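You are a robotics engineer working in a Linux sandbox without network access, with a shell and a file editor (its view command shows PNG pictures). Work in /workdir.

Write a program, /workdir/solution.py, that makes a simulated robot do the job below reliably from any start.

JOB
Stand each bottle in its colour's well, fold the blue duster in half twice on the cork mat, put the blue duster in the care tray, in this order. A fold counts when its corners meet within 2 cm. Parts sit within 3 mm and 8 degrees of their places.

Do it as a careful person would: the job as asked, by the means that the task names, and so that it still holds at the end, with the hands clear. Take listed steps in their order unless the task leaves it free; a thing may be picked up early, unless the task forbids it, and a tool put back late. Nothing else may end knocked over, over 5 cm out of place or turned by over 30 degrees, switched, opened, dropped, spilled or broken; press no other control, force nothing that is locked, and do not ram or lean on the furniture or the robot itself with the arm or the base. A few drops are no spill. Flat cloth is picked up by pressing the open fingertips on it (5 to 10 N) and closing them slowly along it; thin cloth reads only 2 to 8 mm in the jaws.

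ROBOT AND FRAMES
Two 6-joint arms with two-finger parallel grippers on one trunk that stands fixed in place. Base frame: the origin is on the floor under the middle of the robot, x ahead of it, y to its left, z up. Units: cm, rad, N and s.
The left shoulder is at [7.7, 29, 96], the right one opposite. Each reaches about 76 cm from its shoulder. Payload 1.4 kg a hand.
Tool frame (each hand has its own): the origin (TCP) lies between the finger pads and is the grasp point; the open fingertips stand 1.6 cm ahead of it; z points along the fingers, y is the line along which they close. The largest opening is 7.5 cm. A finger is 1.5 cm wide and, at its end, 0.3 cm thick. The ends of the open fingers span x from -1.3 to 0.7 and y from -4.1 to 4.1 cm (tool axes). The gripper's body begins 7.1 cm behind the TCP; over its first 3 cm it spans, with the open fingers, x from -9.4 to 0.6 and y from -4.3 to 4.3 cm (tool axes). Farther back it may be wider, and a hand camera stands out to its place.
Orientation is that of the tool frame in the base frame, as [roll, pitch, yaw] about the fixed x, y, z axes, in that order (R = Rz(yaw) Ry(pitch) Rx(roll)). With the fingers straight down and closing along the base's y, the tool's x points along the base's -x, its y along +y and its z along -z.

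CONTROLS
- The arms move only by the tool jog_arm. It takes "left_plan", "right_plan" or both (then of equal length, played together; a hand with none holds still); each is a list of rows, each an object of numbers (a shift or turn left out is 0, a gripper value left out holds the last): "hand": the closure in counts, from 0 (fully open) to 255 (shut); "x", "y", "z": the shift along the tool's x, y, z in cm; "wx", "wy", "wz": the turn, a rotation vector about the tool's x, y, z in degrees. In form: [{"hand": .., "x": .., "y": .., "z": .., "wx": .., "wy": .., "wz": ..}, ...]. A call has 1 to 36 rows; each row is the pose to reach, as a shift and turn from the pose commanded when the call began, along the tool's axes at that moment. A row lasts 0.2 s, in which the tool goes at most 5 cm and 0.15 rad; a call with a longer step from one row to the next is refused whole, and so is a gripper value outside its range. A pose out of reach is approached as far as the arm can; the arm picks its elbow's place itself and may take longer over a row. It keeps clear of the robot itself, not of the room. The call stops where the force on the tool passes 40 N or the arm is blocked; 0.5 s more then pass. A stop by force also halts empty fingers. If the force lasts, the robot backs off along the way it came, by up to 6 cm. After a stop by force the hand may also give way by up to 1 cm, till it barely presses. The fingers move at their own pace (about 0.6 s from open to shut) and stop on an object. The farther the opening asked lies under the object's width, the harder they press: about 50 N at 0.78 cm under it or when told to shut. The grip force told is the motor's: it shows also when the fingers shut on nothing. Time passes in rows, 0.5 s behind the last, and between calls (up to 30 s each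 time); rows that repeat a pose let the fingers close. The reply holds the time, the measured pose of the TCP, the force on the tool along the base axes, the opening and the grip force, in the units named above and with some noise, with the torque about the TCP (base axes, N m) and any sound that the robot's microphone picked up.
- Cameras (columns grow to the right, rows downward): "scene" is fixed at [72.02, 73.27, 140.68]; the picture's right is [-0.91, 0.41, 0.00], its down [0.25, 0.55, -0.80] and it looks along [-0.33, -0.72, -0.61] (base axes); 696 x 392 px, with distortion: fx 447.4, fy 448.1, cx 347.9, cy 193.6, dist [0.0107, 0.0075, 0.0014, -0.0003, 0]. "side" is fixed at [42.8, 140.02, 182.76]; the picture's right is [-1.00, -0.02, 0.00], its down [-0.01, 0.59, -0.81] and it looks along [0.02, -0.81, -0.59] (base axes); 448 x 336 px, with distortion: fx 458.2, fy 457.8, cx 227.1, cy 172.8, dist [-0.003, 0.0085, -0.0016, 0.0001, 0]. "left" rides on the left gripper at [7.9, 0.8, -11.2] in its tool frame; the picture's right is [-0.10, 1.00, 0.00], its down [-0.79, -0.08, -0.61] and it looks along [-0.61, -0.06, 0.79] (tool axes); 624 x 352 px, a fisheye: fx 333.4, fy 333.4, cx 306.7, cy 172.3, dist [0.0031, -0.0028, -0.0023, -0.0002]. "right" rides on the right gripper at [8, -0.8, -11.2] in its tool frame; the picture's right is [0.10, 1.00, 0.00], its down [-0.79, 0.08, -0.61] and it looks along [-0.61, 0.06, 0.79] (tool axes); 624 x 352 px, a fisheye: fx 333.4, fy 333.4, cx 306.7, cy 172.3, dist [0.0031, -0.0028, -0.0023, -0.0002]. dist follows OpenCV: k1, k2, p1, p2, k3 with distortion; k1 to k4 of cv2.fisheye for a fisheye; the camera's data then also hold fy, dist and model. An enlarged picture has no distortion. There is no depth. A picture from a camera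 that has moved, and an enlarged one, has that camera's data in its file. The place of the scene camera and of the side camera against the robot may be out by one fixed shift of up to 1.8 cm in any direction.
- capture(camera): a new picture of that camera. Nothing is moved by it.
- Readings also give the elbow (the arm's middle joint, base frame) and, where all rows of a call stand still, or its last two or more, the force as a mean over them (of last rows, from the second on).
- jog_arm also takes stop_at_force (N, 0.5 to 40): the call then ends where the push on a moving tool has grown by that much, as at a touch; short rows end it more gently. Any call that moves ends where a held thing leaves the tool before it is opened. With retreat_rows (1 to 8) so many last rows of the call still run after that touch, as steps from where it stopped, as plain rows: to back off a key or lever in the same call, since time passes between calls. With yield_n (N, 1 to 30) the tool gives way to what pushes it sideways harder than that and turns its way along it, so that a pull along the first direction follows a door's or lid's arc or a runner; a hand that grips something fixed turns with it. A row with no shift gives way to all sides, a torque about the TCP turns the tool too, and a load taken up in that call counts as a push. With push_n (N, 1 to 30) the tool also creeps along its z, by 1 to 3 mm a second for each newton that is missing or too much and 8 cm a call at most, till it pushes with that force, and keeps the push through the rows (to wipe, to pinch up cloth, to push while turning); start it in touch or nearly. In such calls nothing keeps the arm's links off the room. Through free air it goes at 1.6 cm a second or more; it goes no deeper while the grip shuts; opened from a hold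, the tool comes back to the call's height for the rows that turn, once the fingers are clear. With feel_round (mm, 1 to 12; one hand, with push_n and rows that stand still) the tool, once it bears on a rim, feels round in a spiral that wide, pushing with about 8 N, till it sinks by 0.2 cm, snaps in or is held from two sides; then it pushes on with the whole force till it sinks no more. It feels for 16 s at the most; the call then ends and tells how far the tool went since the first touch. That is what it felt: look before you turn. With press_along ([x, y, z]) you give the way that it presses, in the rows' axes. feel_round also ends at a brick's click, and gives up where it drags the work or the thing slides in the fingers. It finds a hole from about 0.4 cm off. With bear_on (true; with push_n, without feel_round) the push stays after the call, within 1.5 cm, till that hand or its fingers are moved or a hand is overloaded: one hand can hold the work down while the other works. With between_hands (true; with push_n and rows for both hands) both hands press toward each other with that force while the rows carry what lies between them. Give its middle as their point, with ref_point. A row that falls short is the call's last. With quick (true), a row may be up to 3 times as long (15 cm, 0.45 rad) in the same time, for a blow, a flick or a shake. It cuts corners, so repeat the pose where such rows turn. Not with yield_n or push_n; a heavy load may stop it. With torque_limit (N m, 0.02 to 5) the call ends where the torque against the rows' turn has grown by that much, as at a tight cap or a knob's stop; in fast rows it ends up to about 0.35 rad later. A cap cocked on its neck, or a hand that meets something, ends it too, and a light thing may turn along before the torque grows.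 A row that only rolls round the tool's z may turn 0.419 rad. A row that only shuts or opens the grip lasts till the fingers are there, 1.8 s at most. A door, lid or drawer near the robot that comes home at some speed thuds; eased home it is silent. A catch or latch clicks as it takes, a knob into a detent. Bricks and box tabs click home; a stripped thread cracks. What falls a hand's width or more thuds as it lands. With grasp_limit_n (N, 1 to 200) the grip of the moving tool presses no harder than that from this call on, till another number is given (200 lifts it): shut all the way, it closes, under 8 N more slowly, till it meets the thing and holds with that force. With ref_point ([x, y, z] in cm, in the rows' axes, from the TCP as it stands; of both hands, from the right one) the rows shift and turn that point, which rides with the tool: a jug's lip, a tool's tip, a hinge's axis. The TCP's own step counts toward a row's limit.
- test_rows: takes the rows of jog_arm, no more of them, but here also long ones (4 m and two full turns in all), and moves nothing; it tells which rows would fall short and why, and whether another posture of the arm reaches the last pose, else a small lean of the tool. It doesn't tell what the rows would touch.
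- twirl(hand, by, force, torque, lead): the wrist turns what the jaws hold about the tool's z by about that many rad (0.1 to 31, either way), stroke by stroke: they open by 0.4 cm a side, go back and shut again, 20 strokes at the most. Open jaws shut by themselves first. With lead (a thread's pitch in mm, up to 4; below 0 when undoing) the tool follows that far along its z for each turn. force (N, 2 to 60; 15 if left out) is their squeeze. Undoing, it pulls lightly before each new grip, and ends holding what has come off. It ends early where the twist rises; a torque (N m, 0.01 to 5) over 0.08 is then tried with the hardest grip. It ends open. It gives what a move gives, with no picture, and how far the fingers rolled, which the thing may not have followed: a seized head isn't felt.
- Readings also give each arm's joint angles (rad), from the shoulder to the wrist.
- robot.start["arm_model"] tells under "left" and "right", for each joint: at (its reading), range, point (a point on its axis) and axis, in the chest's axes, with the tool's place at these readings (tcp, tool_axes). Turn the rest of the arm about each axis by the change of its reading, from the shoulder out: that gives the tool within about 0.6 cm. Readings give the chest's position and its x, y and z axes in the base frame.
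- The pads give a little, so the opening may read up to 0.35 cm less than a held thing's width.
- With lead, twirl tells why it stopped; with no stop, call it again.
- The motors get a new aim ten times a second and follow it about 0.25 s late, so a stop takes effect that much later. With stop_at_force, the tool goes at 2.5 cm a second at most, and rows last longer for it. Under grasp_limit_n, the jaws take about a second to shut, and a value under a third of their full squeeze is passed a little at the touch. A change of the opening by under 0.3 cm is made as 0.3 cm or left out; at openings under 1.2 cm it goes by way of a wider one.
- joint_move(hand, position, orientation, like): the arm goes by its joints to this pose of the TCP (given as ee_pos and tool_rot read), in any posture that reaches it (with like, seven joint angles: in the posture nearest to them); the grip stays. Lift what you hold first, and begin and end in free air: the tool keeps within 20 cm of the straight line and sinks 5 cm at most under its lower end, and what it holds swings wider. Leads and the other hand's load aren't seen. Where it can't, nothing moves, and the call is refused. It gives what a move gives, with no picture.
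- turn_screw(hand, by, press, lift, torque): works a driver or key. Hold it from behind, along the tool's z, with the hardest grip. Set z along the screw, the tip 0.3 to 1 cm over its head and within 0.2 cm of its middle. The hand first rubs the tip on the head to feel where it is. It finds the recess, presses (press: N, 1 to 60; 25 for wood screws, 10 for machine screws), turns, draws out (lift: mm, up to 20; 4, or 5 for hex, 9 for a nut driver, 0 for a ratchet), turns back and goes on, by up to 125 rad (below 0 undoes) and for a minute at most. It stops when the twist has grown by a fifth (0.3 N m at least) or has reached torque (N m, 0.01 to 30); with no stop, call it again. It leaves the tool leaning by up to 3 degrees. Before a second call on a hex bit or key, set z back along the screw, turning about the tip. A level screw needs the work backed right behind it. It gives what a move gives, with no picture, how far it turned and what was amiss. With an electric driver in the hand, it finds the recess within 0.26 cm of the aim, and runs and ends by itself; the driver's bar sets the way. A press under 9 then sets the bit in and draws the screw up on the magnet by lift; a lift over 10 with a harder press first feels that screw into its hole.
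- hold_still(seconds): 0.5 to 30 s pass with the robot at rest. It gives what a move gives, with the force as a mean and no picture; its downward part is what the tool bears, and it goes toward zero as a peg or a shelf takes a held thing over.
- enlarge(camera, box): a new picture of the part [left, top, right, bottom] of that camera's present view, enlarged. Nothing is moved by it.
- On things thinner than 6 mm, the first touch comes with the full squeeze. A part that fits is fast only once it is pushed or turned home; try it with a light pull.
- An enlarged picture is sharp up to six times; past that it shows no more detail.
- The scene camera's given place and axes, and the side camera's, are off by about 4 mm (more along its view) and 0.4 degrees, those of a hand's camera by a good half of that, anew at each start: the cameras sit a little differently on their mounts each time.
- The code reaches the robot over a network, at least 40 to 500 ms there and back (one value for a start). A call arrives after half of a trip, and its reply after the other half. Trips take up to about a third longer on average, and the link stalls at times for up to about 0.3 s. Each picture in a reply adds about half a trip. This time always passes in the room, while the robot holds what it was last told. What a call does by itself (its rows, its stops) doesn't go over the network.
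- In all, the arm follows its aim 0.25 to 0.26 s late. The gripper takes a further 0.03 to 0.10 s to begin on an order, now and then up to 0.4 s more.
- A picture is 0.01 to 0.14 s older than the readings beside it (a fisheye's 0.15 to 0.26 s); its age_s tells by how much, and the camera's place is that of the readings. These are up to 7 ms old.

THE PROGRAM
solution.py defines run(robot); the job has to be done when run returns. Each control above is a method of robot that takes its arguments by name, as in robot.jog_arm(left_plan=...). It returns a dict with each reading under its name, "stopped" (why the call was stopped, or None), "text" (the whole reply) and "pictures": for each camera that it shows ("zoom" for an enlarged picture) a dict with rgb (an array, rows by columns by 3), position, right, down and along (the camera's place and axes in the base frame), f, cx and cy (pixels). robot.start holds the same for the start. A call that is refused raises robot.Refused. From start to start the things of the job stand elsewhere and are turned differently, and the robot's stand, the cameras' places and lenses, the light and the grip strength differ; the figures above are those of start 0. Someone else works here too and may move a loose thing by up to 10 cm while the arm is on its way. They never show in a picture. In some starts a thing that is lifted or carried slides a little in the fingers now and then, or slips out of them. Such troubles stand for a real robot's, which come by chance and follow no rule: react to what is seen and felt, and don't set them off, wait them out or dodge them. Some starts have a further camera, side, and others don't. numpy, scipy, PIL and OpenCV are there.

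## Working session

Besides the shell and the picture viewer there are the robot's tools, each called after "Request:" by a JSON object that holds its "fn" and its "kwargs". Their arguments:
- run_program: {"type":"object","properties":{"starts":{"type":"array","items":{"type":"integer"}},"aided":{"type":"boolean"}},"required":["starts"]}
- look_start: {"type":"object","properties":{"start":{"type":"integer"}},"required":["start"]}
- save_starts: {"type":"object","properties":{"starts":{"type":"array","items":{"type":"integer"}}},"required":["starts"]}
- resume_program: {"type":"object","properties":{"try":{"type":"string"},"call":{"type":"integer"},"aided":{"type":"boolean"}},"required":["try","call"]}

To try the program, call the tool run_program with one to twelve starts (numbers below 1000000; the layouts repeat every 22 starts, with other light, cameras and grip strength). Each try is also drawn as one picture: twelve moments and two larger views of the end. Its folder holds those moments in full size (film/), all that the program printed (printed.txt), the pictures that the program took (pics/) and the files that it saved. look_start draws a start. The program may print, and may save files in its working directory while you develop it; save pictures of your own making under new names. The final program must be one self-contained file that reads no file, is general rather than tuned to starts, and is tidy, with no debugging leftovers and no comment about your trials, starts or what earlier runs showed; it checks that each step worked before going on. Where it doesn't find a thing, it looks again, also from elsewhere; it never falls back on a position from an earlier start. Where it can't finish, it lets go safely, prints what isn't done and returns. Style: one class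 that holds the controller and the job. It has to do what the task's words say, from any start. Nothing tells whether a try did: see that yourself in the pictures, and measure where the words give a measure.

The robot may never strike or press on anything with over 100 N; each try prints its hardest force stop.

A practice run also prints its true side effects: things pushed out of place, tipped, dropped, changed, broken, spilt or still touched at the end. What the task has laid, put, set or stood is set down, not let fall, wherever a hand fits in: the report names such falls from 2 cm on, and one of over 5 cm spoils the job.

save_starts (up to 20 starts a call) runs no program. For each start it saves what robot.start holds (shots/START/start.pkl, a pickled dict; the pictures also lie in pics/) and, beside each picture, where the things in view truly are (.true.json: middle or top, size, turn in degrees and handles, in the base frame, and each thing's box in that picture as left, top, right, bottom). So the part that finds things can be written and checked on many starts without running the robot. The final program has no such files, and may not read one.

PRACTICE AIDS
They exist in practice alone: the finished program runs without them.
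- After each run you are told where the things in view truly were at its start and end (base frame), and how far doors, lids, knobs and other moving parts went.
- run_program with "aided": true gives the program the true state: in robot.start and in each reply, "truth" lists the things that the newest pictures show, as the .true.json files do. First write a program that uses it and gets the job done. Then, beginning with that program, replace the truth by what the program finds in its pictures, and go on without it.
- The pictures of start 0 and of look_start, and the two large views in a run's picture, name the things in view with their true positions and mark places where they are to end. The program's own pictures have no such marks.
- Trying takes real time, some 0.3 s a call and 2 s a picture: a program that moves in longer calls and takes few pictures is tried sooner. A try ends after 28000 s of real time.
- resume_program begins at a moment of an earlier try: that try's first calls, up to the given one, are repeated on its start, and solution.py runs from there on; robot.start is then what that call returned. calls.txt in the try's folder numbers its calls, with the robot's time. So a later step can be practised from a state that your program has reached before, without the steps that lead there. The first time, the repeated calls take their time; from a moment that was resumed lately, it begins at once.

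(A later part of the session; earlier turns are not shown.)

```bash
cd /workdir; ls; ls -t dev | head -80 | tr '\n' ' '; echo; ls bak; grep -h 'END ok' runs/09[15]*/log.txt | head -5; cat dev/cn.py; python3 dev/cn.py '098*' | cut -c1-220 | head -120
```

```text
bak
dev
pics
queue.txt
runs
shots
solution.py
src
start0
cn.py tl.py b.py __pycache__ wall2.py wallchk.py mock.py harness.py job.py lint.py ex2.py sm.sh snap.py r.py st2.py stows.py miss.py grips.py dg.py tops.py crop.py curls.py e5.py e4.py replay.py pics.py e3.py e2.py ex.py e1.py feet.py tray.py elbow.py kit.py geo2.py armchk.py armfit.npy armfit3.py armfit2.py armfit.pkl armfit.py shorts.py cp.py fc.py exp.py top.py drift.py callpics.py why.py sum.py chk.py maps.py ps.py t.py build.sh ctl.py multi.py tools.py edges.py kin.py 
harness_095.py
job_095.py
job_098.py
src_082
src_086
src_087
src_088
src_089
src_091
src_092
src_093
src_094
src_095
src_098
END ok 577.80 1465.75
    try: f(); job.note('END ok',job.robot.t,time.time()-t)
    try: f(); job.note('END ok',job.robot.t,time.time()-t)
END ok 554.70 1476.46
    try: f(); job.note('END ok',job.robot.t,time.time()-t)
import sys,re,glob,numpy as np
np.set_printoptions(precision=1,suppress=True,linewidth=200)
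for r in sorted(glob.glob(f'/workdir/runs/{sys.argv[1]}')):
    ev=[]; tag=''
    for l in open(r+'/log.txt'):
        if l.startswith('DID'):
            n=l.split()[1]; s={'fold_in_half':'F1','lay_strip_again':'R','fold_strip':'F2','draw_even':'D','stow':'ST','take_out':'x','spread':'x'}.get(n)
            if s: tag=s+'!'*('False' in l)
        if l.startswith('PUSH') and '()' not in l: tag='g'+l.split()[2]
        if l.startswith('halves') or 'halves_seen' in l: ev.append(('H',l.split('->')[1].split(' t ')[0]))
        if l.startswith('MAP '): M=l[l.find('size'):].strip()
        if l.startswith('EXP') and tag and tag!='x':
            k=np.array(eval(l[l.index('(('):l.index('))')+2])); ev.append((tag,k,M)); tag=''
    print(r[-3:]); order=None
    for e in ev:
        if e[0]=='H': print('      halves',e[1]); continue
        tag,k,M=e
        if tag in('F1','R','F2!'):
            o=np.argsort(k[:,1]); R,L=o[:2],o[2:]
            # top layer = the one seen higher at fold 1
            if tag=='F1':
                if k[R[0],2]+k[[i for i in L if (i-R[0])%2][0],2]<k[R[1],2]+k[[i for i in L if (i-R[1])%2][0],2]: R=R[::-1]
                L=np.array([[i for i in L if (i-j)%2][0] for j in R]); order=[R[1],R[0],L[0],L[1]]
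            print(f'  {tag:3}','R top-bot',k[order[1]]-k[order[0]],'L top-bot',k[order[2]]-k[order[3]],M)
        else:
            q=k[order].copy(); q[:,:2]-=q[:,:2].mean(0); d=np.linalg.norm(k[:,None]-k[None],axis=-1).max()
            print(f'  {tag:3} {d:.1f}',' '.join(f'({a:4.1f} {b:4.1f} {c:3.1f})' for a,b,c in q),M.replace('filled','f').replace('untidy','u'))
233
      halves  (12.13, 12.57)
      halves  (12.70, 12.90)
  F1  R top-bot [-0.4  0.1  0.1] L top-bot [ 0.3 -0.3  0. ] size [14.59 29.83] filled 1.009 short [0.36 0.5  0.79 0.16] untidy 14.53
      halves  (11.90, 12.40)
  F2  1.1 ( 0.5 -0.0 0.7) (-0.2  0.5 0.9) (-0.4 -0.2 0.1) ( 0.2 -0.2 0.1) size [14.59 14.83] f 1.008 short [0.45 0.12 0.24 0.51] u 0.45
  D   1.1 ( 0.6  0.1 0.7) (-0.4  0.3 0.9) (-0.3 -0.2 0.1) ( 0.2 -0.1 0.1) size [15.25 15.04] f 1.001 short [0.4  0.32 0.55 0.72] u 0.40
  g1  2.1 ( 0.2  0.6 1.4) (-0.6  0.6 1.7) (-0.2 -0.6 0.6) ( 0.7 -0.5 0.5) size [15.17 14.94] f 1.001 short [0.63 0.29 0.6  1.01] u 0.63
  g1  1.6 ( 0.2  0.5 1.3) (-0.1  0.6 1.8) (-0.3 -0.6 0.8) ( 0.1 -0.3 0.9) size [14.79 14.9 ] f 0.978 short [1.14 0.72 0.59 0.78] u 1.14
  g1  2.7 ( 0.6  1.0 0.1) (-0.5  0.1 2.4) (-0.7 -0.4 0.3) ( 0.4 -0.6 0.2) size [15.1  15.34] f 0.963 short [0.21 1.9  0.78 0.56] u 0.93
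  ST  3.3 (-0.2  1.2 1.4) (-0.5  1.1 1.9) (-0.4 -1.0 0.4) ( 1.0 -1.4 0.4) size [15.74 16.79] f 0.967 short [-0.15  1.58  0.88  1.24] u 1.49
264
      halves  (13.03, 13.10)
      halves  (13.17, 13.87)
  F1  R top-bot [0.7 0.7 0.2] L top-bot [1.3 1.7 1. ] size [14.14 29.63] filled 1.000 short [ 1.39  0.87  0.12 -0.05] untidy 14.33
      halves  (11.90, 13.20)
  F2  2.5 ( 1.0 -0.5 0.1) (-0.6 -0.8 1.0) (-0.9  1.2 0.1) ( 0.6  0.1 0.1) size [15.6 15.4] f 0.958 short [0.99 1.27 0.99 0.99] u 1.05
  D   2.5 ( 0.9 -0.6 0.1) (-0.8 -0.8 0.9) (-0.8  1.2 0.1) ( 0.6  0.0 0.1) size [15.91 15.6 ] f 0.951 short [0.81 0.87 1.08 1.94] u 1.23
  g0  1.8 ( 0.8  0.0 1.0) (-0.5 -0.6 2.0) (-0.2  0.4 1.0) (-0.0  0.2 0.4) size [15.18 14.86] f 0.981 short [1.06 0.59 0.51 1.95] u 1.06
  g0  1.9 ( 0.9 -0.2 1.4) (-0.6 -0.3 2.4) (-0.2  0.0 0.6) (-0.2  0.3 0.9) size [15.13 14.75] f 0.980 short [1.3  0.51 0.62 1.75] u 1.30
  g0  1.9 ( 0.8 -0.0 1.6) (-0.5 -0.1 2.6) (-0.2 -0.0 0.7) (-0.2  0.2 1.0) size [15.1  14.67] f 0.970 short [1.37 0.48 0.68 1.99] u 1.37
  ST  4.3 ( 1.2 -1.2 0.8) (-0.7 -2.0 1.7) (-0.8  2.2 1.0) ( 0.4  0.9 0.4) size [10.18 17.24] f 0.850 short [ 3.53  1.79 -0.16 -0.31] u 3.92
265
      halves  (12.67, 13.13)
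      halves  (13.30, 12.93)
  F1  R top-bot [0.2 0.  0.1] L top-bot [-0.2  0.1  0.1] size [14.52 29.52] filled 1.001 short [0.48 0.58 0.15 0.36] untidy 14.22
      halves  (11.90, 11.90)
  F2  2.5 ( 0.4  0.1 0.6) (-0.8  1.0 0.6) (-0.2 -0.2 0.2) ( 0.6 -1.0 0.1) size [15.2 13.6] f 1.000 short [0.71 1.27 0.42 0.28] u 0.71
  D   2.5 ( 0.4  0.1 0.7) (-1.0  0.7 0.7) (-0.2 -0.1 0.2) ( 0.9 -0.8 0.1) size [15.56 13.92] f 0.991 short [0.61 0.99 0.67 0.2 ] u 0.61
  g1  2.5 (-0.0  0.7 1.9) (-0.8  0.7 1.5) ( 0.0 -0.6 0.6) ( 0.8 -0.9 0.3) size [14.66 14.12] f 0.985 short [0.56 0.92 0.57 0.41] u 0.56
  g1  2.4 ( 0.3  0.7 2.0) (-0.7  0.6 1.3) ( 0.2 -0.7 0.1) ( 0.2 -0.7 0.3) size [14.58 14.13] f 0.963 short [0.59 0.95 0.69 0.85] u 0.92
  g1  2.5 ( 0.2  0.8 1.3) (-0.7  0.8 1.0) (-0.1 -0.5 0.5) ( 0.4 -1.1 0.1) size [14.46 14.07] f 0.974 short [0.7  0.96 0.54 0.75] u 0.70
  ST  1.6 ( 0.3  0.3 1.5) (-0.7  0.1 1.2) (-0.3 -0.2 0.8) ( 0.7 -0.4 0.5) size [15.62 14.83] f 0.993 short [0.07 1.06 0.65 0.53] u 0.32
  g1  1.7 ( 0.1  0.5 1.6) (-0.5  0.3 1.2) (-0.4 -0.4 0.7) ( 0.8 -0.5 0.4) size [15.45 14.88] f 1.000 short [0.3  0.86 0.37 0.3 ] u 0.30
266
      halves  (12.80, 12.83)
      halves  (13.57, 12.83)
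  F1  R top-bot [-0.2 -0.4  0. ] L top-bot [ 0.4 -1.   0. ] size [14.6 29.8] filled 1.006 short [0.71 0.57 0.71 0.42] untidy 14.50
      halves  (12.80, 13.40)
  F2! R top-bot [-0.3 -0.1  0.1] L top-bot [ 0.3 -0.9  0.1] size [15.42 26.01] filled 0.946 short [0.97 0.92 0.96 1.04] untidy 10.71
  R   R top-bot [-2.7 -1.   0. ] L top-bot [-1.2 -2.   0.2] size [15.08 30.05] filled 0.985 short [0.75 1.   0.59 0.32] untidy 14.75
  R   R top-bot [-4.6 -1.9 -0.1] L top-bot [-1.  -2.2  0.2] size [15.42 30.58] filled 0.976 short [1.03 1.26 0.79 0.41] untidy 15.28
  R   R top-bot [-6.1 -2.6 -0.1] L top-bot [-1.1 -3.2  0.2] size [16. 31.] filled 0.947 short [1.27 1.7  2.12 0.14] untidy 15.70
  R   R top-bot [-5. -4.  0.] L top-bot [-1.1 -3.4  0.2] size [16.51 31.2 ] filled 0.938 short [1.63 2.2  1.13 0.28] untidy 15.90
267
      halves  (11.97, 12.30)
      halves  (12.73, 12.30)
  F1  R top-bot [-0.5 -0.1  1.7] L top-bot [-0.1 -0.8  1.1] size [14.6 30.2] filled 0.984 short [0.85 0.71 0.71 0.14] untidy 14.90
  R   R top-bot [ 0.8 -0.8  1.3] L top-bot [-0.2 -0.7  1.1] size [14.65 29.8 ] filled 1.000 short [0.6  0.8  0.56 0.64] untidy 14.50
      halves  (13.30, 12.90)
  F2! R top-bot [0.6 0.5 1. ] L top-bot [-0.2 -1.4  0.9] size [15.19 25.62] filled 0.956 short [0.82 1.31 1.14 0.85] untidy 10.32
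  R   R top-bot [-2.3 -1.1  0.7] L top-bot [-0.3 -1.5  1. ] size [14.68 30.14] filled 1.005 short [0.52 1.13 0.62 0.54] untidy 14.84
      halves  (13.50, 12.30)
  F2  2.5 ( 0.5 -0.4 0.9) (-0.8  0.0 1.9) (-0.5 -0.2 0.1) ( 0.9  0.5 0.1) size [15.34 14.24] f 0.979 short [0.52 0.48 0.73 1.1 ] u 0.52
  D   2.8 ( 0.3 -0.7 1.0) (-1.0 -0.4 1.7) (-0.4  0.2 0.1) ( 0.9  0.8 0.1) size [15.81 14.96] f 0.962 short [0.4  1.38 0.94 1.48] u 0.94
  g0  3.3 ( 0.1 -0.7 1.7) (-1.1 -0.5 2.5) (-0.2  0.2 0.1) ( 1.3  1.1 0.8) size [15.66 14.81] f 0.966 short [0.42 1.25 0.94 1.41] u 0.84
  g0  3.2 ( 0.1 -0.8 1.3) (-1.1 -0.4 2.4) (-0.3  0.1 0.1) ( 1.1  1.1 0.6) size [15.69 14.9 ] f 0.963 short [0.25 1.23 0.94 1.42] u 0.93
  g0  3.1 ( 0.3 -0.9 1.2) (-1.1 -0.4 2.3) (-0.2  0.1 0.1) ( 1.0  1.3 0.8) size [15.62 14.92] f 0.964 short [0.2  1.26 0.97 1.36] u 0.90
  ST  4.3 ( 0.6 -1.8 1.3) (-0.5 -1.6 2.4) (-0.6  1.1 0.4) ( 0.4  2.3 0.8) size [16.1  16.38] f 0.925 short [0.1  2.36 0.73 1.65] u 1.87
  g0  4.0 ( 0.8 -1.6 1.5) (-0.4 -1.4 2.6) (-0.6  0.7 0.4) ( 0.2  2.2 1.1) size [16.19 16.17] f 0.925 short [0.23 2.02 0.72 1.69] u 1.86
  g0  3.9 ( 0.7 -1.6 1.4) (-0.5 -1.3 2.6) (-0.6  0.7 0.4) ( 0.3  2.2 1.1) size [16.1  16.02] f 0.926 short [0.48 1.98 0.57 1.76] u 1.84
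  g0  3.8 ( 0.7 -1.6 1.4) (-0.5 -1.3 2.6) (-0.6  0.9 0.4) ( 0.5  2.1 1.1) size [16.13 15.94] f 0.927 short [0.65 1.99 0.73 1.72] u 1.83
  g0  3.9 ( 0.6 -1.6 1.5) (-0.6 -1.3 2.7) (-0.7  0.8 0.4) ( 0.5  2.1 1.1) size [16.08 15.9 ] f 0.934 short [0.64 1.88 0.64 1.72] u 1.65
269
      halves  (12.93, 13.03)
      halves  (13.10, 13.23)
  F1  R top-bot [ 0.1 -0.1  0.1] L top-bot [-0.1  0.   0.8] size [14.73 29.6 ] filled 1.008 short [0.87 0.47 0.19 0.19] untidy 14.30
      halves  (13.30, 12.00)
  F2  3.9 (-0.6  0.8 0.3) (-1.3  1.3 0.2) (-0.2 -1.4 0.1) ( 2.1 -0.6 0.1) size [16.06 14.98] f 0.965 short [1.25 1.18 0.18 0.9 ] u 1.25
  D   3.8 (-0.7  0.7 0.4) (-1.5  0.8 0.4) ( 0.1 -1.1 0.1) ( 2.1 -0.3 0.1) size [16.78 14.79] f 0.987 short [1.04 0.89 0.5  1.16] u 1.48
  g1  3.5 (-0.7  0.4 1.2) (-1.3  0.6 1.0) (-0.0 -0.6 0.1) ( 2.1 -0.3 0.9) size [16.21 14.69] f 0.988 short [1.33 0.72 0.33 0.89] u 1.33
  g1  2.9 (-0.5  0.1 0.9) (-1.1  0.4 0.8) (-0.0 -0.6 0.1) ( 1.7  0.0 1.2) size [15.9  14.62] f 0.989 short [1.28 0.67 0.58 0.72] u 1.28
  g1  3.1 (-0.5  0.1 1.1) (-1.1  0.5 0.9) (-0.2 -0.2 0.1) ( 1.9 -0.4 1.3) size [16.01 14.61] f 0.987 short [1.43 0.74 0.37 0.78] u 1.43
  ST  3.2 (-1.0 -0.4 0.8) (-1.6 -0.4 0.9) ( 1.0  0.7 0.4) ( 1.5  0.1 0.4) size [16.64 15.39] f 0.989 short [0.5  0.91 0.44 1.11] u 1.34
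  g1  2.7 (-0.8 -0.4 1.1) (-1.4 -0.4 1.2) ( 1.0  0.4 0.4) ( 1.2  0.2 0.9) size [16.4  15.41] f 0.985 short [0.1  1.56 0.54 1.08] u 1.10
  g1  2.8 (-0.9 -0.4 1.1) (-1.4 -0.3 1.2) ( 0.9  0.4 0.4) ( 1.4  0.2 1.0) size [16.36 15.52] f 0.982 short [-0.29  1.67  1.04  1.15] u 1.06
270
      halves  (12.90, 13.17)
      halves  (13.10, 13.57)
  F1  R top-bot [-0.1  0.1  0.8] L top-bot [1.3 1.2 0.7] size [14.49 29.4 ] filled 0.992 short [1.01 0.5  0.04 0.26] untidy 14.10
      halves  (12.30, 12.50)
  F2  3.2 ( 1.0  0.2 0.1) (-0.3  1.1 1.2) (-0.4  0.5 0.1) (-0.1 -1.8 0.1) size [15.01 14.86] f 0.981 short [0.5  1.59 0.41 1.08] u 0.50
  D   2.9 ( 1.0  0.3 0.1) (-0.6  0.8 1.3) (-0.3  0.6 0.1) (-0.0 -1.8 0.1) size [15.48 14.6 ] f 0.974 short [0.62 1.19 0.71 1.7 ] u 0.65
  g2  2.8 ( 0.8  0.7 1.4) (-0.3  0.9 0.9) (-0.2  0.2 0.1) (-0.2 -1.6 0.1) size [15.18 14.58] f 0.980 short [0.76 0.97 0.55 1.75] u 0.76
  g2  2.8 ( 0.9  0.6 1.7) (-0.4  0.9 1.0) (-0.2  0.0 0.1) (-0.2 -1.4 0.1) size [15.1  14.61] f 0.980 short [0.91 0.93 0.42 1.84] u 0.91
  g2  2.7 ( 0.6  0.4 2.2) (-0.4  0.8 1.6) (-0.3  0.1 0.1) ( 0.0 -1.2 0.1) size [15.17 14.54] f 0.975 short [1.25 0.93 0.55 1.79] u 1.25
  ST  3.3 ( 1.1 -1.1 1.5) ( 0.1 -0.9 1.6) (-1.2  1.0 0.4) ( 0.0  0.8 0.4) size [15.5  16.23] f 0.962 short [0.93 0.56 0.86 1.79] u 0.95
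  g2  2.8 ( 0.6 -0.9 1.9) ( 0.1 -0.6 1.7) (-0.8  1.0 0.4) ( 0.2  0.4 0.4) size [15.31 16.06] f 0.977 short [0.79 0.58 0.68 1.69] u 0.79
  g2  2.4 ( 0.5 -0.8 1.9) (-0.0 -0.5 1.6) (-0.7  0.6 0.4) ( 0.3  0.6 0.4) size [15.44 15.93] f 0.981 short [0.6  0.52 0.64 1.72] u 0.63
  g2  2.3 ( 0.4 -0.7 1.9) (-0.1 -0.5 1.6) (-0.7  0.7 0.4) ( 0.3  0.6 0.4) size [15.46 15.92] f 0.977 short [0.66 0.69 0.63 1.74] u 0.66
  g2  2.2 ( 0.5 -0.6 2.0) (-0.1 -0.4 1.6) (-0.7  0.5 0.4) ( 0.4  0.5 0.4) size [15.45 15.72] f 0.986 short [0.58 0.65 0.52 1.77] u 0.58
271
      halves  (12.77, 13.17)
      halves  (13.30, 13.17)
  F1  R top-bot [0.2 0.3 0.9] L top-bot [ 0.3 -0.2  0. ] size [14.64 29.69] filled 1.008 short [0.51 0.15 0.67 0.38] untidy 14.39
      halves  (12.20, 12.30)
  F2  3.3 ( 0.5  0.1 0.4) (-0.5  1.6 0.9) (-0.7 -1.7 0.5) ( 0.8 -0.1 0.4) size [14.94 14.65] f 0.997 short [0.83 0.5  0.06 0.77] u 0.83
  D   2.2 ( 0.4 -0.2 0.4) (-1.0  0.7 1.3) (-0.2 -0.0 0.4) ( 0.7 -0.4 0.4) size [15.25 15.12] f 0.982 short [0.47 0.72 0.16 1.32] u 0.47
  g0  2.0 ( 0.2  0.0 0.5) (-0.3  0.4 2.2) (-0.0 -0.2 0.5) ( 0.2 -0.1 0.4) size [14.61 15.01] f 0.992 short [0.63 0.3  0.15 0.89] u 0.63
  g0  2.3 ( 0.1  0.1 0.4) (-0.6  0.6 2.2) ( 0.0 -0.5 0.6) ( 0.5 -0.3 0.4) size [14.68 14.58] f 0.999 short [0.48 0.47 0.13 0.81] u 0.48
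  g0  2.7 ( 0.2  0.9 0.4) (-0.7  1.2 1.6) (-0.2 -1.1 0.7) ( 0.6 -0.9 0.4) size [14.71 14.91] f 0.990 short [0.09 0.92 0.29 0.4 ] u 0.24
  ST  2.5 ( 0.1  0.6 0.7) (-0.7  0.4 2.2) (-0.4 -0.4 0.9) ( 0.9 -0.7 0.7) size [15.41 15.94] f 0.992 short [-0.49  0.8   0.8   0.84] u 0.64
      halves  (12.60, 13.07)
      halves  (12.97, 12.77)
  F1  R top-bot [ 0.9 -1.2 -0.6] L top-bot [-0.2 -0.5  1.1] size [14.6 30.2] filled 1.004 short [0.57 0.85 0.57 0.57] untidy 14.90
      halves  (13.20, 11.70)
273
      halves  (12.97, 13.10)
      halves  (13.37, 13.70)
  F1  R top-bot [0.3 0.1 1. ] L top-bot [-0.1  0.5  0.4] size [14.05 29.44] filled 0.995 short [ 0.8   0.53  0.07 -0.03] untidy 14.14
      halves  (12.00, 11.80)
  F2  2.0 ( 0.4 -0.4 0.2) ( 0.0 -0.5 1.6) (-0.5  0.7 0.1) ( 0.0  0.3 0.1) size [14.62 15.28] f 0.998 short [0.63 0.8  0.77 0.52] u 0.63
  D   1.9 ( 0.5 -0.4 0.2) ( 0.1 -0.5 1.5) (-0.6  0.6 0.1) (-0.1  0.3 0.1) size [15.23 15.53] f 0.994 short [0.59 0.79 0.81 1.  ] u 0.59
  g1  1.3 ( 0.0  0.2 1.3) ( 0.1 -0.2 2.3) ( 0.4 -0.0 1.2) (-0.5  0.1 1.2) size [14.21 14.5 ] f 0.959 short [1.   0.73 0.79 0.46] u 1.03
  g1  1.8 ( 0.1  0.6 2.2) ( 0.4 -0.5 2.5) ( 0.5 -0.1 1.1) (-1.1 -0.1 1.5) size [13.55 14.15] f 0.925 short [0.86 1.06 1.09 0.08] u 1.89
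  g1  2.3 ( 0.3  0.8 2.1) ( 0.7 -0.6 2.3) ( 0.5 -0.1 0.9) (-1.3 -0.2 1.3) size [13.35 13.99] f 0.925 short [0.56 1.41 0.77 0.13] u 1.87
  ST  1.3 ( 0.3  0.1 1.5) ( 0.3 -0.5 1.5) (-0.4  0.3 0.8) (-0.2  0.1 0.9) size [15.3  15.24] f 0.998 short [-0.51  0.25  1.36  0.45] u 0.06
274
      halves  (12.83, 13.10)
      halves  (13.03, 13.57)
```

```bash
cd /workdir; for d in bak/src_0*; do echo "== $d"; grep -h -A2 'def stow\|def put_in\|def lay_in\|def take_free\|def carry' $d/*.py | grep -v '^--' | cut -c1-170 | head -8; done; python3 dev/cn.py '098*' | cut -c1-220 | tail -n +120; echo; python3 dev/tl.py '098*' | cut -c1-600
```

```text
== bak/src_082
    def carry_bottle(self, colour, goal):
        """Take the held bottle to a pose, low over the bench. Wherever it could catch on the tray,
        go in short legs and look before each whether it has slid; if it has slid far, stop where
    def stow(self, duster, box):
        """Take the folded duster by its last crease and draw it over the rim into the tray.

== bak/src_086
    def carry_bottle(self, colour, goal):
        """Take the held bottle to a pose, low over the bench. Wherever it could catch on the tray,
        go in short legs and look before each whether it has slid; if it has slid far, stop where
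    def stow(self, duster, box):
        """Take the folded duster by its last crease and draw it over the rim into the tray.

== bak/src_087
    def carry_bottle(self, colour, goal):
        """Take the held bottle to a pose, low over the bench. Wherever it could catch on the tray,
        go in short legs and look before each whether it has slid; if it has slid far, stop where
    def stow(self, duster, box):
        """Take the folded duster by its last crease and draw it over the rim into the tray.

== bak/src_088
    def carry_bottle(self, colour, goal):
        """Take the held bottle to a pose, low over the bench. Wherever it could catch on the tray,
        go in short legs and look before each whether it has slid; if it has slid far, stop where
    def stow(self, duster, box):
        """Take the folded duster by its last crease and draw it over the rim into the tray.

== bak/src_089
    def carry_bottle(self, colour, goal):
        """Take the held bottle to a pose, low over the bench. Wherever it could catch on the tray,
        go in short legs and look before each whether it has slid; if it has slid far, stop where
    def stow(self, duster, box):
        """Take the folded duster by its last crease and draw it over the rim into the tray.

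== bak/src_091
    def carry_bottle(self, colour, goal):
        """Take the held bottle to a pose, low over the bench. Wherever it could catch on the tray,
        go in short legs and look before each whether it has slid; if it has slid far, stop where
    def stow(self, duster, box):
        """Take the folded duster by the corner where its creases meet, since all layers are joined
        there, and draw it over the rim into the tray. Tells whether it came to that."""
== bak/src_092
    def carry_bottle(self, colour, goal):
        """Take the held bottle to a pose, low over the bench. Wherever it could catch on the tray,
        go in short legs and look before each whether it has slid; if it has slid far, stop where
    def stow(self, duster, box):
        """Take the folded duster by the corner where its creases meet, since all layers are joined
        there, and draw it over the rim into the tray. Tells whether it came to that."""
== bak/src_093
    def carry_bottle(self, colour, goal):
        """Take the held bottle to a pose, low over the bench. Wherever it could catch on the tray,
        go in short legs and look before each whether it has slid; if it has slid far, stop where
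    def stow(self, duster, box):
        """Take the folded duster by the corner where its creases meet, since all layers are joined
        there, and draw it over the rim into the tray. Tells whether it came to that."""
== bak/src_094
    def carry_bottle(self, colour, goal):
        """Take the held bottle to a pose, low over the bench. Wherever it could catch on the tray,
        go in short legs and look before each whether it has slid; if it has slid far, stop where
    def stow(self, duster, box):
        """Take the folded duster by the corner where its creases meet, since all layers are joined
        there, and draw it over the rim into the tray. Tells whether it came to that."""
== bak/src_095
    def carry_bottle(self, colour, goal):
        """Take the held bottle to a pose, low over the bench. Wherever it could catch on the tray,
        go in short legs and look before each whether it has slid; if it has slid far, stop where
    def stow(self, duster, box):
        """Take the folded duster by the corner where its creases meet, since all layers are joined
        there, and draw it over the rim into the tray. Tells whether it came to that."""
== bak/src_098
    def carry_bottle(self, colour, goal):
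        """Take the held bottle to a pose, low over the bench. Wherever it could catch on the tray,
        go in short legs and look before each whether it has slid; if it has slid far, stop where
    def stow(self):
        """Take the folded duster by the corner where its creases meet and draw it over the rim
        into the tray. Tells whether it came to that."""
    def carry_out(self):
        """Do the steps in their order, each anew after a trouble; tell what is left undone."""
      halves  (13.03, 13.57)
  F1  R top-bot [ 0.2 -0.1  0.5] L top-bot [0.7 0.1 0.6] size [14.33 29.4 ] filled 0.990 short [1.31 0.74 0.18 0.33] untidy 14.10
      halves  (12.00, 12.00)
  F2  2.0 ( 1.0  0.4 0.1) (-0.0  0.7 0.9) (-0.4 -0.0 0.1) (-0.4 -1.0 0.1) size [14.59 13.02] f 0.990 short [0.32 0.5  0.28 0.98] u 1.08
  D   1.8 ( 1.0  0.4 0.1) (-0.4  0.6 0.8) (-0.3 -0.0 0.1) (-0.3 -0.9 0.1) size [15.25 13.82] f 0.970 short [0.44 1.12 0.48 1.22] u 0.76
  g2  2.8 ( 1.6 -0.3 1.1) (-0.3  0.5 0.7) (-0.9  0.6 0.1) (-0.3 -0.8 0.1) size [15.08 14.08] f 0.956 short [0.54 1.42 0.81 1.24] u 1.09
  g2  3.2 ( 1.5 -0.8 1.9) (-0.4  0.8 2.0) (-1.0  0.2 0.1) (-0.2 -0.2 0.3) size [14.48 13.99] f 0.957 short [1.19 1.05 0.66 1.05] u 1.19
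  g2  2.9 ( 1.8 -0.4 1.0) (-0.4  0.7 1.9) (-1.0  0.1 0.1) (-0.5 -0.2 0.2) size [14.63 13.99] f 0.959 short [1.07 1.06 0.67 1.11] u 1.07
  ST  3.4 ( 1.5 -0.5 1.0) (-0.7 -0.3 1.0) (-1.8  0.1 0.4) ( 0.9  0.8 0.4) size [16.67 14.58] f 0.941 short [0.4  3.03 0.05 1.45] u 1.47
  g2  3.1 ( 1.4 -0.5 1.1) (-0.8 -0.2 1.0) (-1.7  0.1 0.4) ( 1.1  0.4 0.4) size [16.68 14.63] f 0.941 short [ 0.64  3.15 -0.02  1.39] u 1.48
  g2  3.0 ( 1.3 -0.4 1.1) (-0.7 -0.1 1.0) (-1.6  0.2 0.4) ( 1.1  0.4 0.4) size [16.66 14.55] f 0.942 short [0.54 3.11 0.07 1.48] u 1.45
  g2  3.0 ( 1.2 -0.3 1.2) (-0.8 -0.1 1.1) (-1.5  0.2 0.4) ( 1.1  0.3 0.4) size [16.69 14.5 ] f 0.944 short [0.62 2.95 0.18 1.51] u 1.40
  g2  3.0 ( 1.2 -0.3 1.2) (-0.8 -0.1 1.1) (-1.6  0.2 0.4) ( 1.1  0.3 0.4) size [16.67 14.55] f 0.939 short [0.55 3.08 0.08 1.49] u 1.53
275
      halves  (12.63, 12.90)
      halves  (13.33, 12.90)
  F1  R top-bot [ 0.1 -0.2  1.1] L top-bot [ 0.1 -0.3  0.1] size [14.4  29.65] filled 1.009 short [0.57 0.59 0.41 0.18] untidy 14.35
      halves  (12.00, 12.60)
  F2  2.6 ( 0.5 -1.1 0.5) (-0.9  1.0 1.3) (-0.5  0.3 0.1) ( 0.8 -0.3 0.1) size [15.51 14.49] f 0.974 short [0.88 1.41 0.19 0.69] u 0.88
  D   2.5 ( 0.6 -1.0 0.6) (-1.1  0.8 1.4) (-0.4  0.3 0.1) ( 0.8 -0.2 0.1) size [15.76 14.71] f 0.990 short [0.68 1.01 0.45 1.02] u 0.68
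  g0  2.1 ( 0.5 -0.2 0.3) (-0.7  0.4 1.8) (-0.3 -0.0 0.7) ( 0.5 -0.0 0.1) size [15.21 14.67] f 1.009 short [0.31 0.7  0.3  0.76] u 0.31
  g0  2.1 ( 0.4 -0.2 0.5) (-0.6  0.2 2.0) (-0.2 -0.1 0.2) ( 0.3  0.1 0.1) size [15.15 14.69] f 1.007 short [0.38 0.75 0.48 0.73] u 0.38
  g0  2.2 ( 0.3 -0.1 0.9) (-0.6  0.2 2.2) (-0.2 -0.1 0.1) ( 0.4 -0.1 0.6) size [15.15 14.56] f 1.004 short [0.45 0.74 0.35 0.88] u 0.45
  ST  1.6 ( 0.5 -0.3 0.4) (-0.4 -0.1 1.7) (-0.5  0.5 0.5) ( 0.3 -0.0 0.4) size [15.75 15.2 ] f 1.002 short [0.27 0.31 0.53 1.  ] u 0.45
  g0  1.7 ( 0.3  0.0 1.2) (-0.5  0.0 2.1) (-0.3  0.2 0.4) ( 0.6 -0.2 1.0) size [15.74 15.07] f 1.005 short [0.03 0.23 0.52 0.88] u 0.44
  g0  1.8 ( 0.3 -0.1 1.2) (-0.5  0.0 2.2) (-0.4  0.2 0.4) ( 0.4 -0.2 1.1) size [15.79 15.13] f 1.000 short [-0.19  0.47  0.44  0.94] u 0.49
  g0  1.9 ( 0.3 -0.1 1.1) (-0.3  0.0 2.3) (-0.4  0.2 0.4) ( 0.4 -0.1 0.9) size [15.71 15.04] f 1.001 short [-0.23  0.44  0.55  0.88] u 0.41
  g0  1.9 ( 0.4 -0.1 1.0) (-0.2  0.0 2.2) (-0.6  0.2 0.4) ( 0.5 -0.2 0.9) size [15.76 15.07] f 1.002 short [-0.22  0.47  0.6   0.94] u 0.46
281
      halves  (13.00, 13.00)
      halves  (13.13, 12.53)
  F1  R top-bot [0.  0.5 0.3] L top-bot [0.4 0.5 0.8] size [14.6 29.6] filled 1.006 short [ 1.13  0.99  0.42 -0.  ] untidy 14.30
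      halves  (13.60, 12.10)
  F2! R top-bot [0.  0.7 0.4] L top-bot [ 0.6 -0.2  0.4] size [15.24 25.42] filled 0.956 short [1.55 1.2  1.07 0.71] untidy 10.12
  R   R top-bot [0.3 0.6 0.3] L top-bot [-0.1  0.5  0.6] size [14.4 30. ] filled 1.010 short [0.85 0.71 0.14 0.28] untidy 14.70
      halves  (13.00, 10.60)
  F2! R top-bot [0.  0.3 0.2] L top-bot [ 0.9 -0.5 -0.3] size [14.88 23.2 ] filled 0.962 short [1.39 0.97 1.42 0.45] untidy 7.90
  R   R top-bot [2.  0.9 0.1] L top-bot [-0.2  0.8  0.7] size [14.2 30. ] filled 0.986 short [1.13 1.56 0.14 0.14] untidy 14.70
  R   R top-bot [1.3 2.3 0. ] L top-bot [-1.3  2.6 -0.5] size [14.64 30.  ] filled 0.962 short [1.23 1.22 0.86 1.73] untidy 14.70
  R   R top-bot [1.4 2.3 0. ] L top-bot [-1.   2.6 -0.5] size [14.51 30.25] filled 0.957 short [1.24 1.22 1.28 1.41] untidy 14.95
  R   R top-bot [1.3 2.3 0. ] L top-bot [-1.   2.7 -0.3] size [14.53 30.04] filled 0.965 short [1.26 1.21 1.23 1.31] untidy 14.74
  R   R top-bot [1.4 2.4 0. ] L top-bot [-1.1  2.6 -0.3] size [14.8  30.02] filled 0.947 short [1.13 1.57 1.27 1.15] untidy 14.72
  R   R top-bot [3.4 1.  0.2] L top-bot [0.5 2.5 1. ] size [13.35 26.48] filled 0.827 short [0.64 4.09 0.28 1.77] untidy 11.18
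  R   R top-bot [3.3 1.2 0.2] L top-bot [-0.1  2.5  0.7] size [13.76 27.16] filled 0.838 short [0.37 4.28 0.43 1.88] untidy 11.86

233 B@128 s s s i STOP F1@332 h0.4 F2 1.1/0.5 D 1.1/0.4 g1 2.1/0.6 g1 1.6/1.1 g1 2.7/0.9 2.7/0.9 STOW@534 T3.3/1.5 g1x T3.3/1.5 g1x T3.3/1.5 g1x T3.3/1.5 g1x T3.3/1.5 T3.3/2.9 T3.3/2.8 T3.3/2.0 T3.3/1.5 OUT@594 6.0/3.2 s s s s s s s i
264 STOP raise STOP B@423 s s s i F1@635 h2.4 F2 2.5/1.1 D 2.5/1.2 g0 1.8/1.1 g0 1.9/1.3 g0 1.9/1.4 1.9/1.4 STOW@852 T4.3/3.9 BEY T4.3/7.6 T4.3/7.6 T4.3/7.9 T4.3/4.0 OUT@905 s
265 B@154 s s s F1@385 h0.2 F2 2.5/0.7 D 2.5/0.6 g1 STOP 2.5/0.6 g1 2.4/0.9 g1 STOP 2.5/0.7 2.5/0.8 STOW@632 T1.6/0.3 g1 T1.7/0.3 g1x T1.7/0.3 g1x T1.7/0.2 g1x T1.7/0.1 T1.7/1.1 T1.7/1.3 T1.7/1.6 T1.7/0.4 STOP OUT@726 6.5/1.8 s h1.9 s h0.9 s h3.0 s s
266 B@188 s s i s i F1@490 h1.1 F2! h0.9 R h2.9 R h5.0 R R s s s s s
267 B@157 s s s i STOP F1@418 h1.8 R h1.7 F2! h1.7 R h2.6 F2 2.5/0.5 2.4/0.5 D 2.8/0.9 g0 3.3/0.8 g0 3.2/0.9 g0 3.1/0.9 3.1/0.8 STOW@780 T4.3/1.9 g0 T4.0/1.9 g0 T3.9/1.8 g0 T3.9/1.8 g0 T3.9/1.6 T3.9/2.1 T3.9/1.6 T3.9/1.6 T3.9/1.7 OUT@929
269 B@244 s s s s s i F1@599 h0.8 F2 3.9/1.2 D 3.8/1.5 g1 STOP 3.5/1.3 g1 2.9/1.3 g1 3.1/1.4 3.1/1.4 STOW@827 T3.2/1.3 g1 T2.7/1.1 g1 T2.8/1.1 g1x T2.8/1.0 g1x T2.8/1.1 T2.8/1.6 T2.8/1.7 T2.8/1.8 T2.8/1.0 OUT@957
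270 B@133 s s s F1@305 h1.9 F2 3.2/0.5 D 2.9/0.7 g2 STOP 2.8/0.8 g2 2.8/0.9 g2 STOP 2.7/1.2 2.7/1.3 STOW@493 T3.3/0.9 g2 T2.8/0.8 g2 T2.4/0.6 g2 T2.3/0.7 g2 T2.2/0.6 T2.2/1.2 T2.2/1.3 T2.2/1.5 T2.2/0.7 OUT@628 2.8/3.5 s 6.0/5.0 s 6.5/4.5 s s s s i
271 B@164 s s F1@300 h1.0 F2 3.3/0.8 D 2.2/0.5 g0 2.0/0.6 g0 2.3/0.5 g0 2.8/0.2 2.8/0.2 STOW@499 T2.5/0.6 g0x T2.5/0.7 g0x T2.5/0.7 g0x T2.5/0.6 g0x T2.5/0.6 T2.5/2.1 T2.5/2.2 T2.5/1.6 T2.5/0.6 STOP OUT@559 s s s s s s s i F1@905 h1.6 F2
273 B@184 s s s F1@403 h1.1 F2 2.0/0.6 D 1.9/0.6 g1 STOP 1.3/1.0 g1 1.9/1.9 g1 2.3/1.9 2.3/2.0 STOW@636 T1.3/0.1 g1x T1.3/0.1 g1x T1.3/0.1 g1x T1.3/0.1 g1x T1.3/0.1 T1.3/3.0 T1.3/2.3 T1.3/2.2 T1.3/0.0 OUT@710 s s s s
274 B@169 s s s F1@370 h0.9 STOP F2 2.0/1.1 D 1.8/0.8 g2 2.8/1.1 g2 STOP 3.2/1.2 g2 STOP 2.9/1.1 2.9/1.0 STOW@589 T3.4/1.5 g2 T3.1/1.5 g2 T3.0/1.4 g2 T3.0/1.4 g2 T3.0/1.5 T3.0/2.6 T3.0/2.6 T3.0/2.8 T3.0/1.4 OUT@758 3.3/3.1 STOP s s s
275 B@202 s s s i F1@427 h1.1 F2 2.6/0.9 D 2.5/0.7 g0 STOP 2.1/0.3 g0 2.1/0.4 g0 2.2/0.5 2.2/0.5 STOW@643 T1.6/0.5 g0 T1.7/0.4 g0 T1.8/0.5 g0 T1.9/0.4 g0 T1.9/0.5 T1.9/1.2 T1.9/1.1 T1.9/1.2 T1.9/0.3 OUT@804 s s s
281 B@136 s s s i F1@327 h1.0 F2! h0.8 R h0.8 F2! h1.1 R h2.2 R h3.0 R h2.8 R h2.9 R h2.8 STOP R h3.5 R h3.5 s s s s s s
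```

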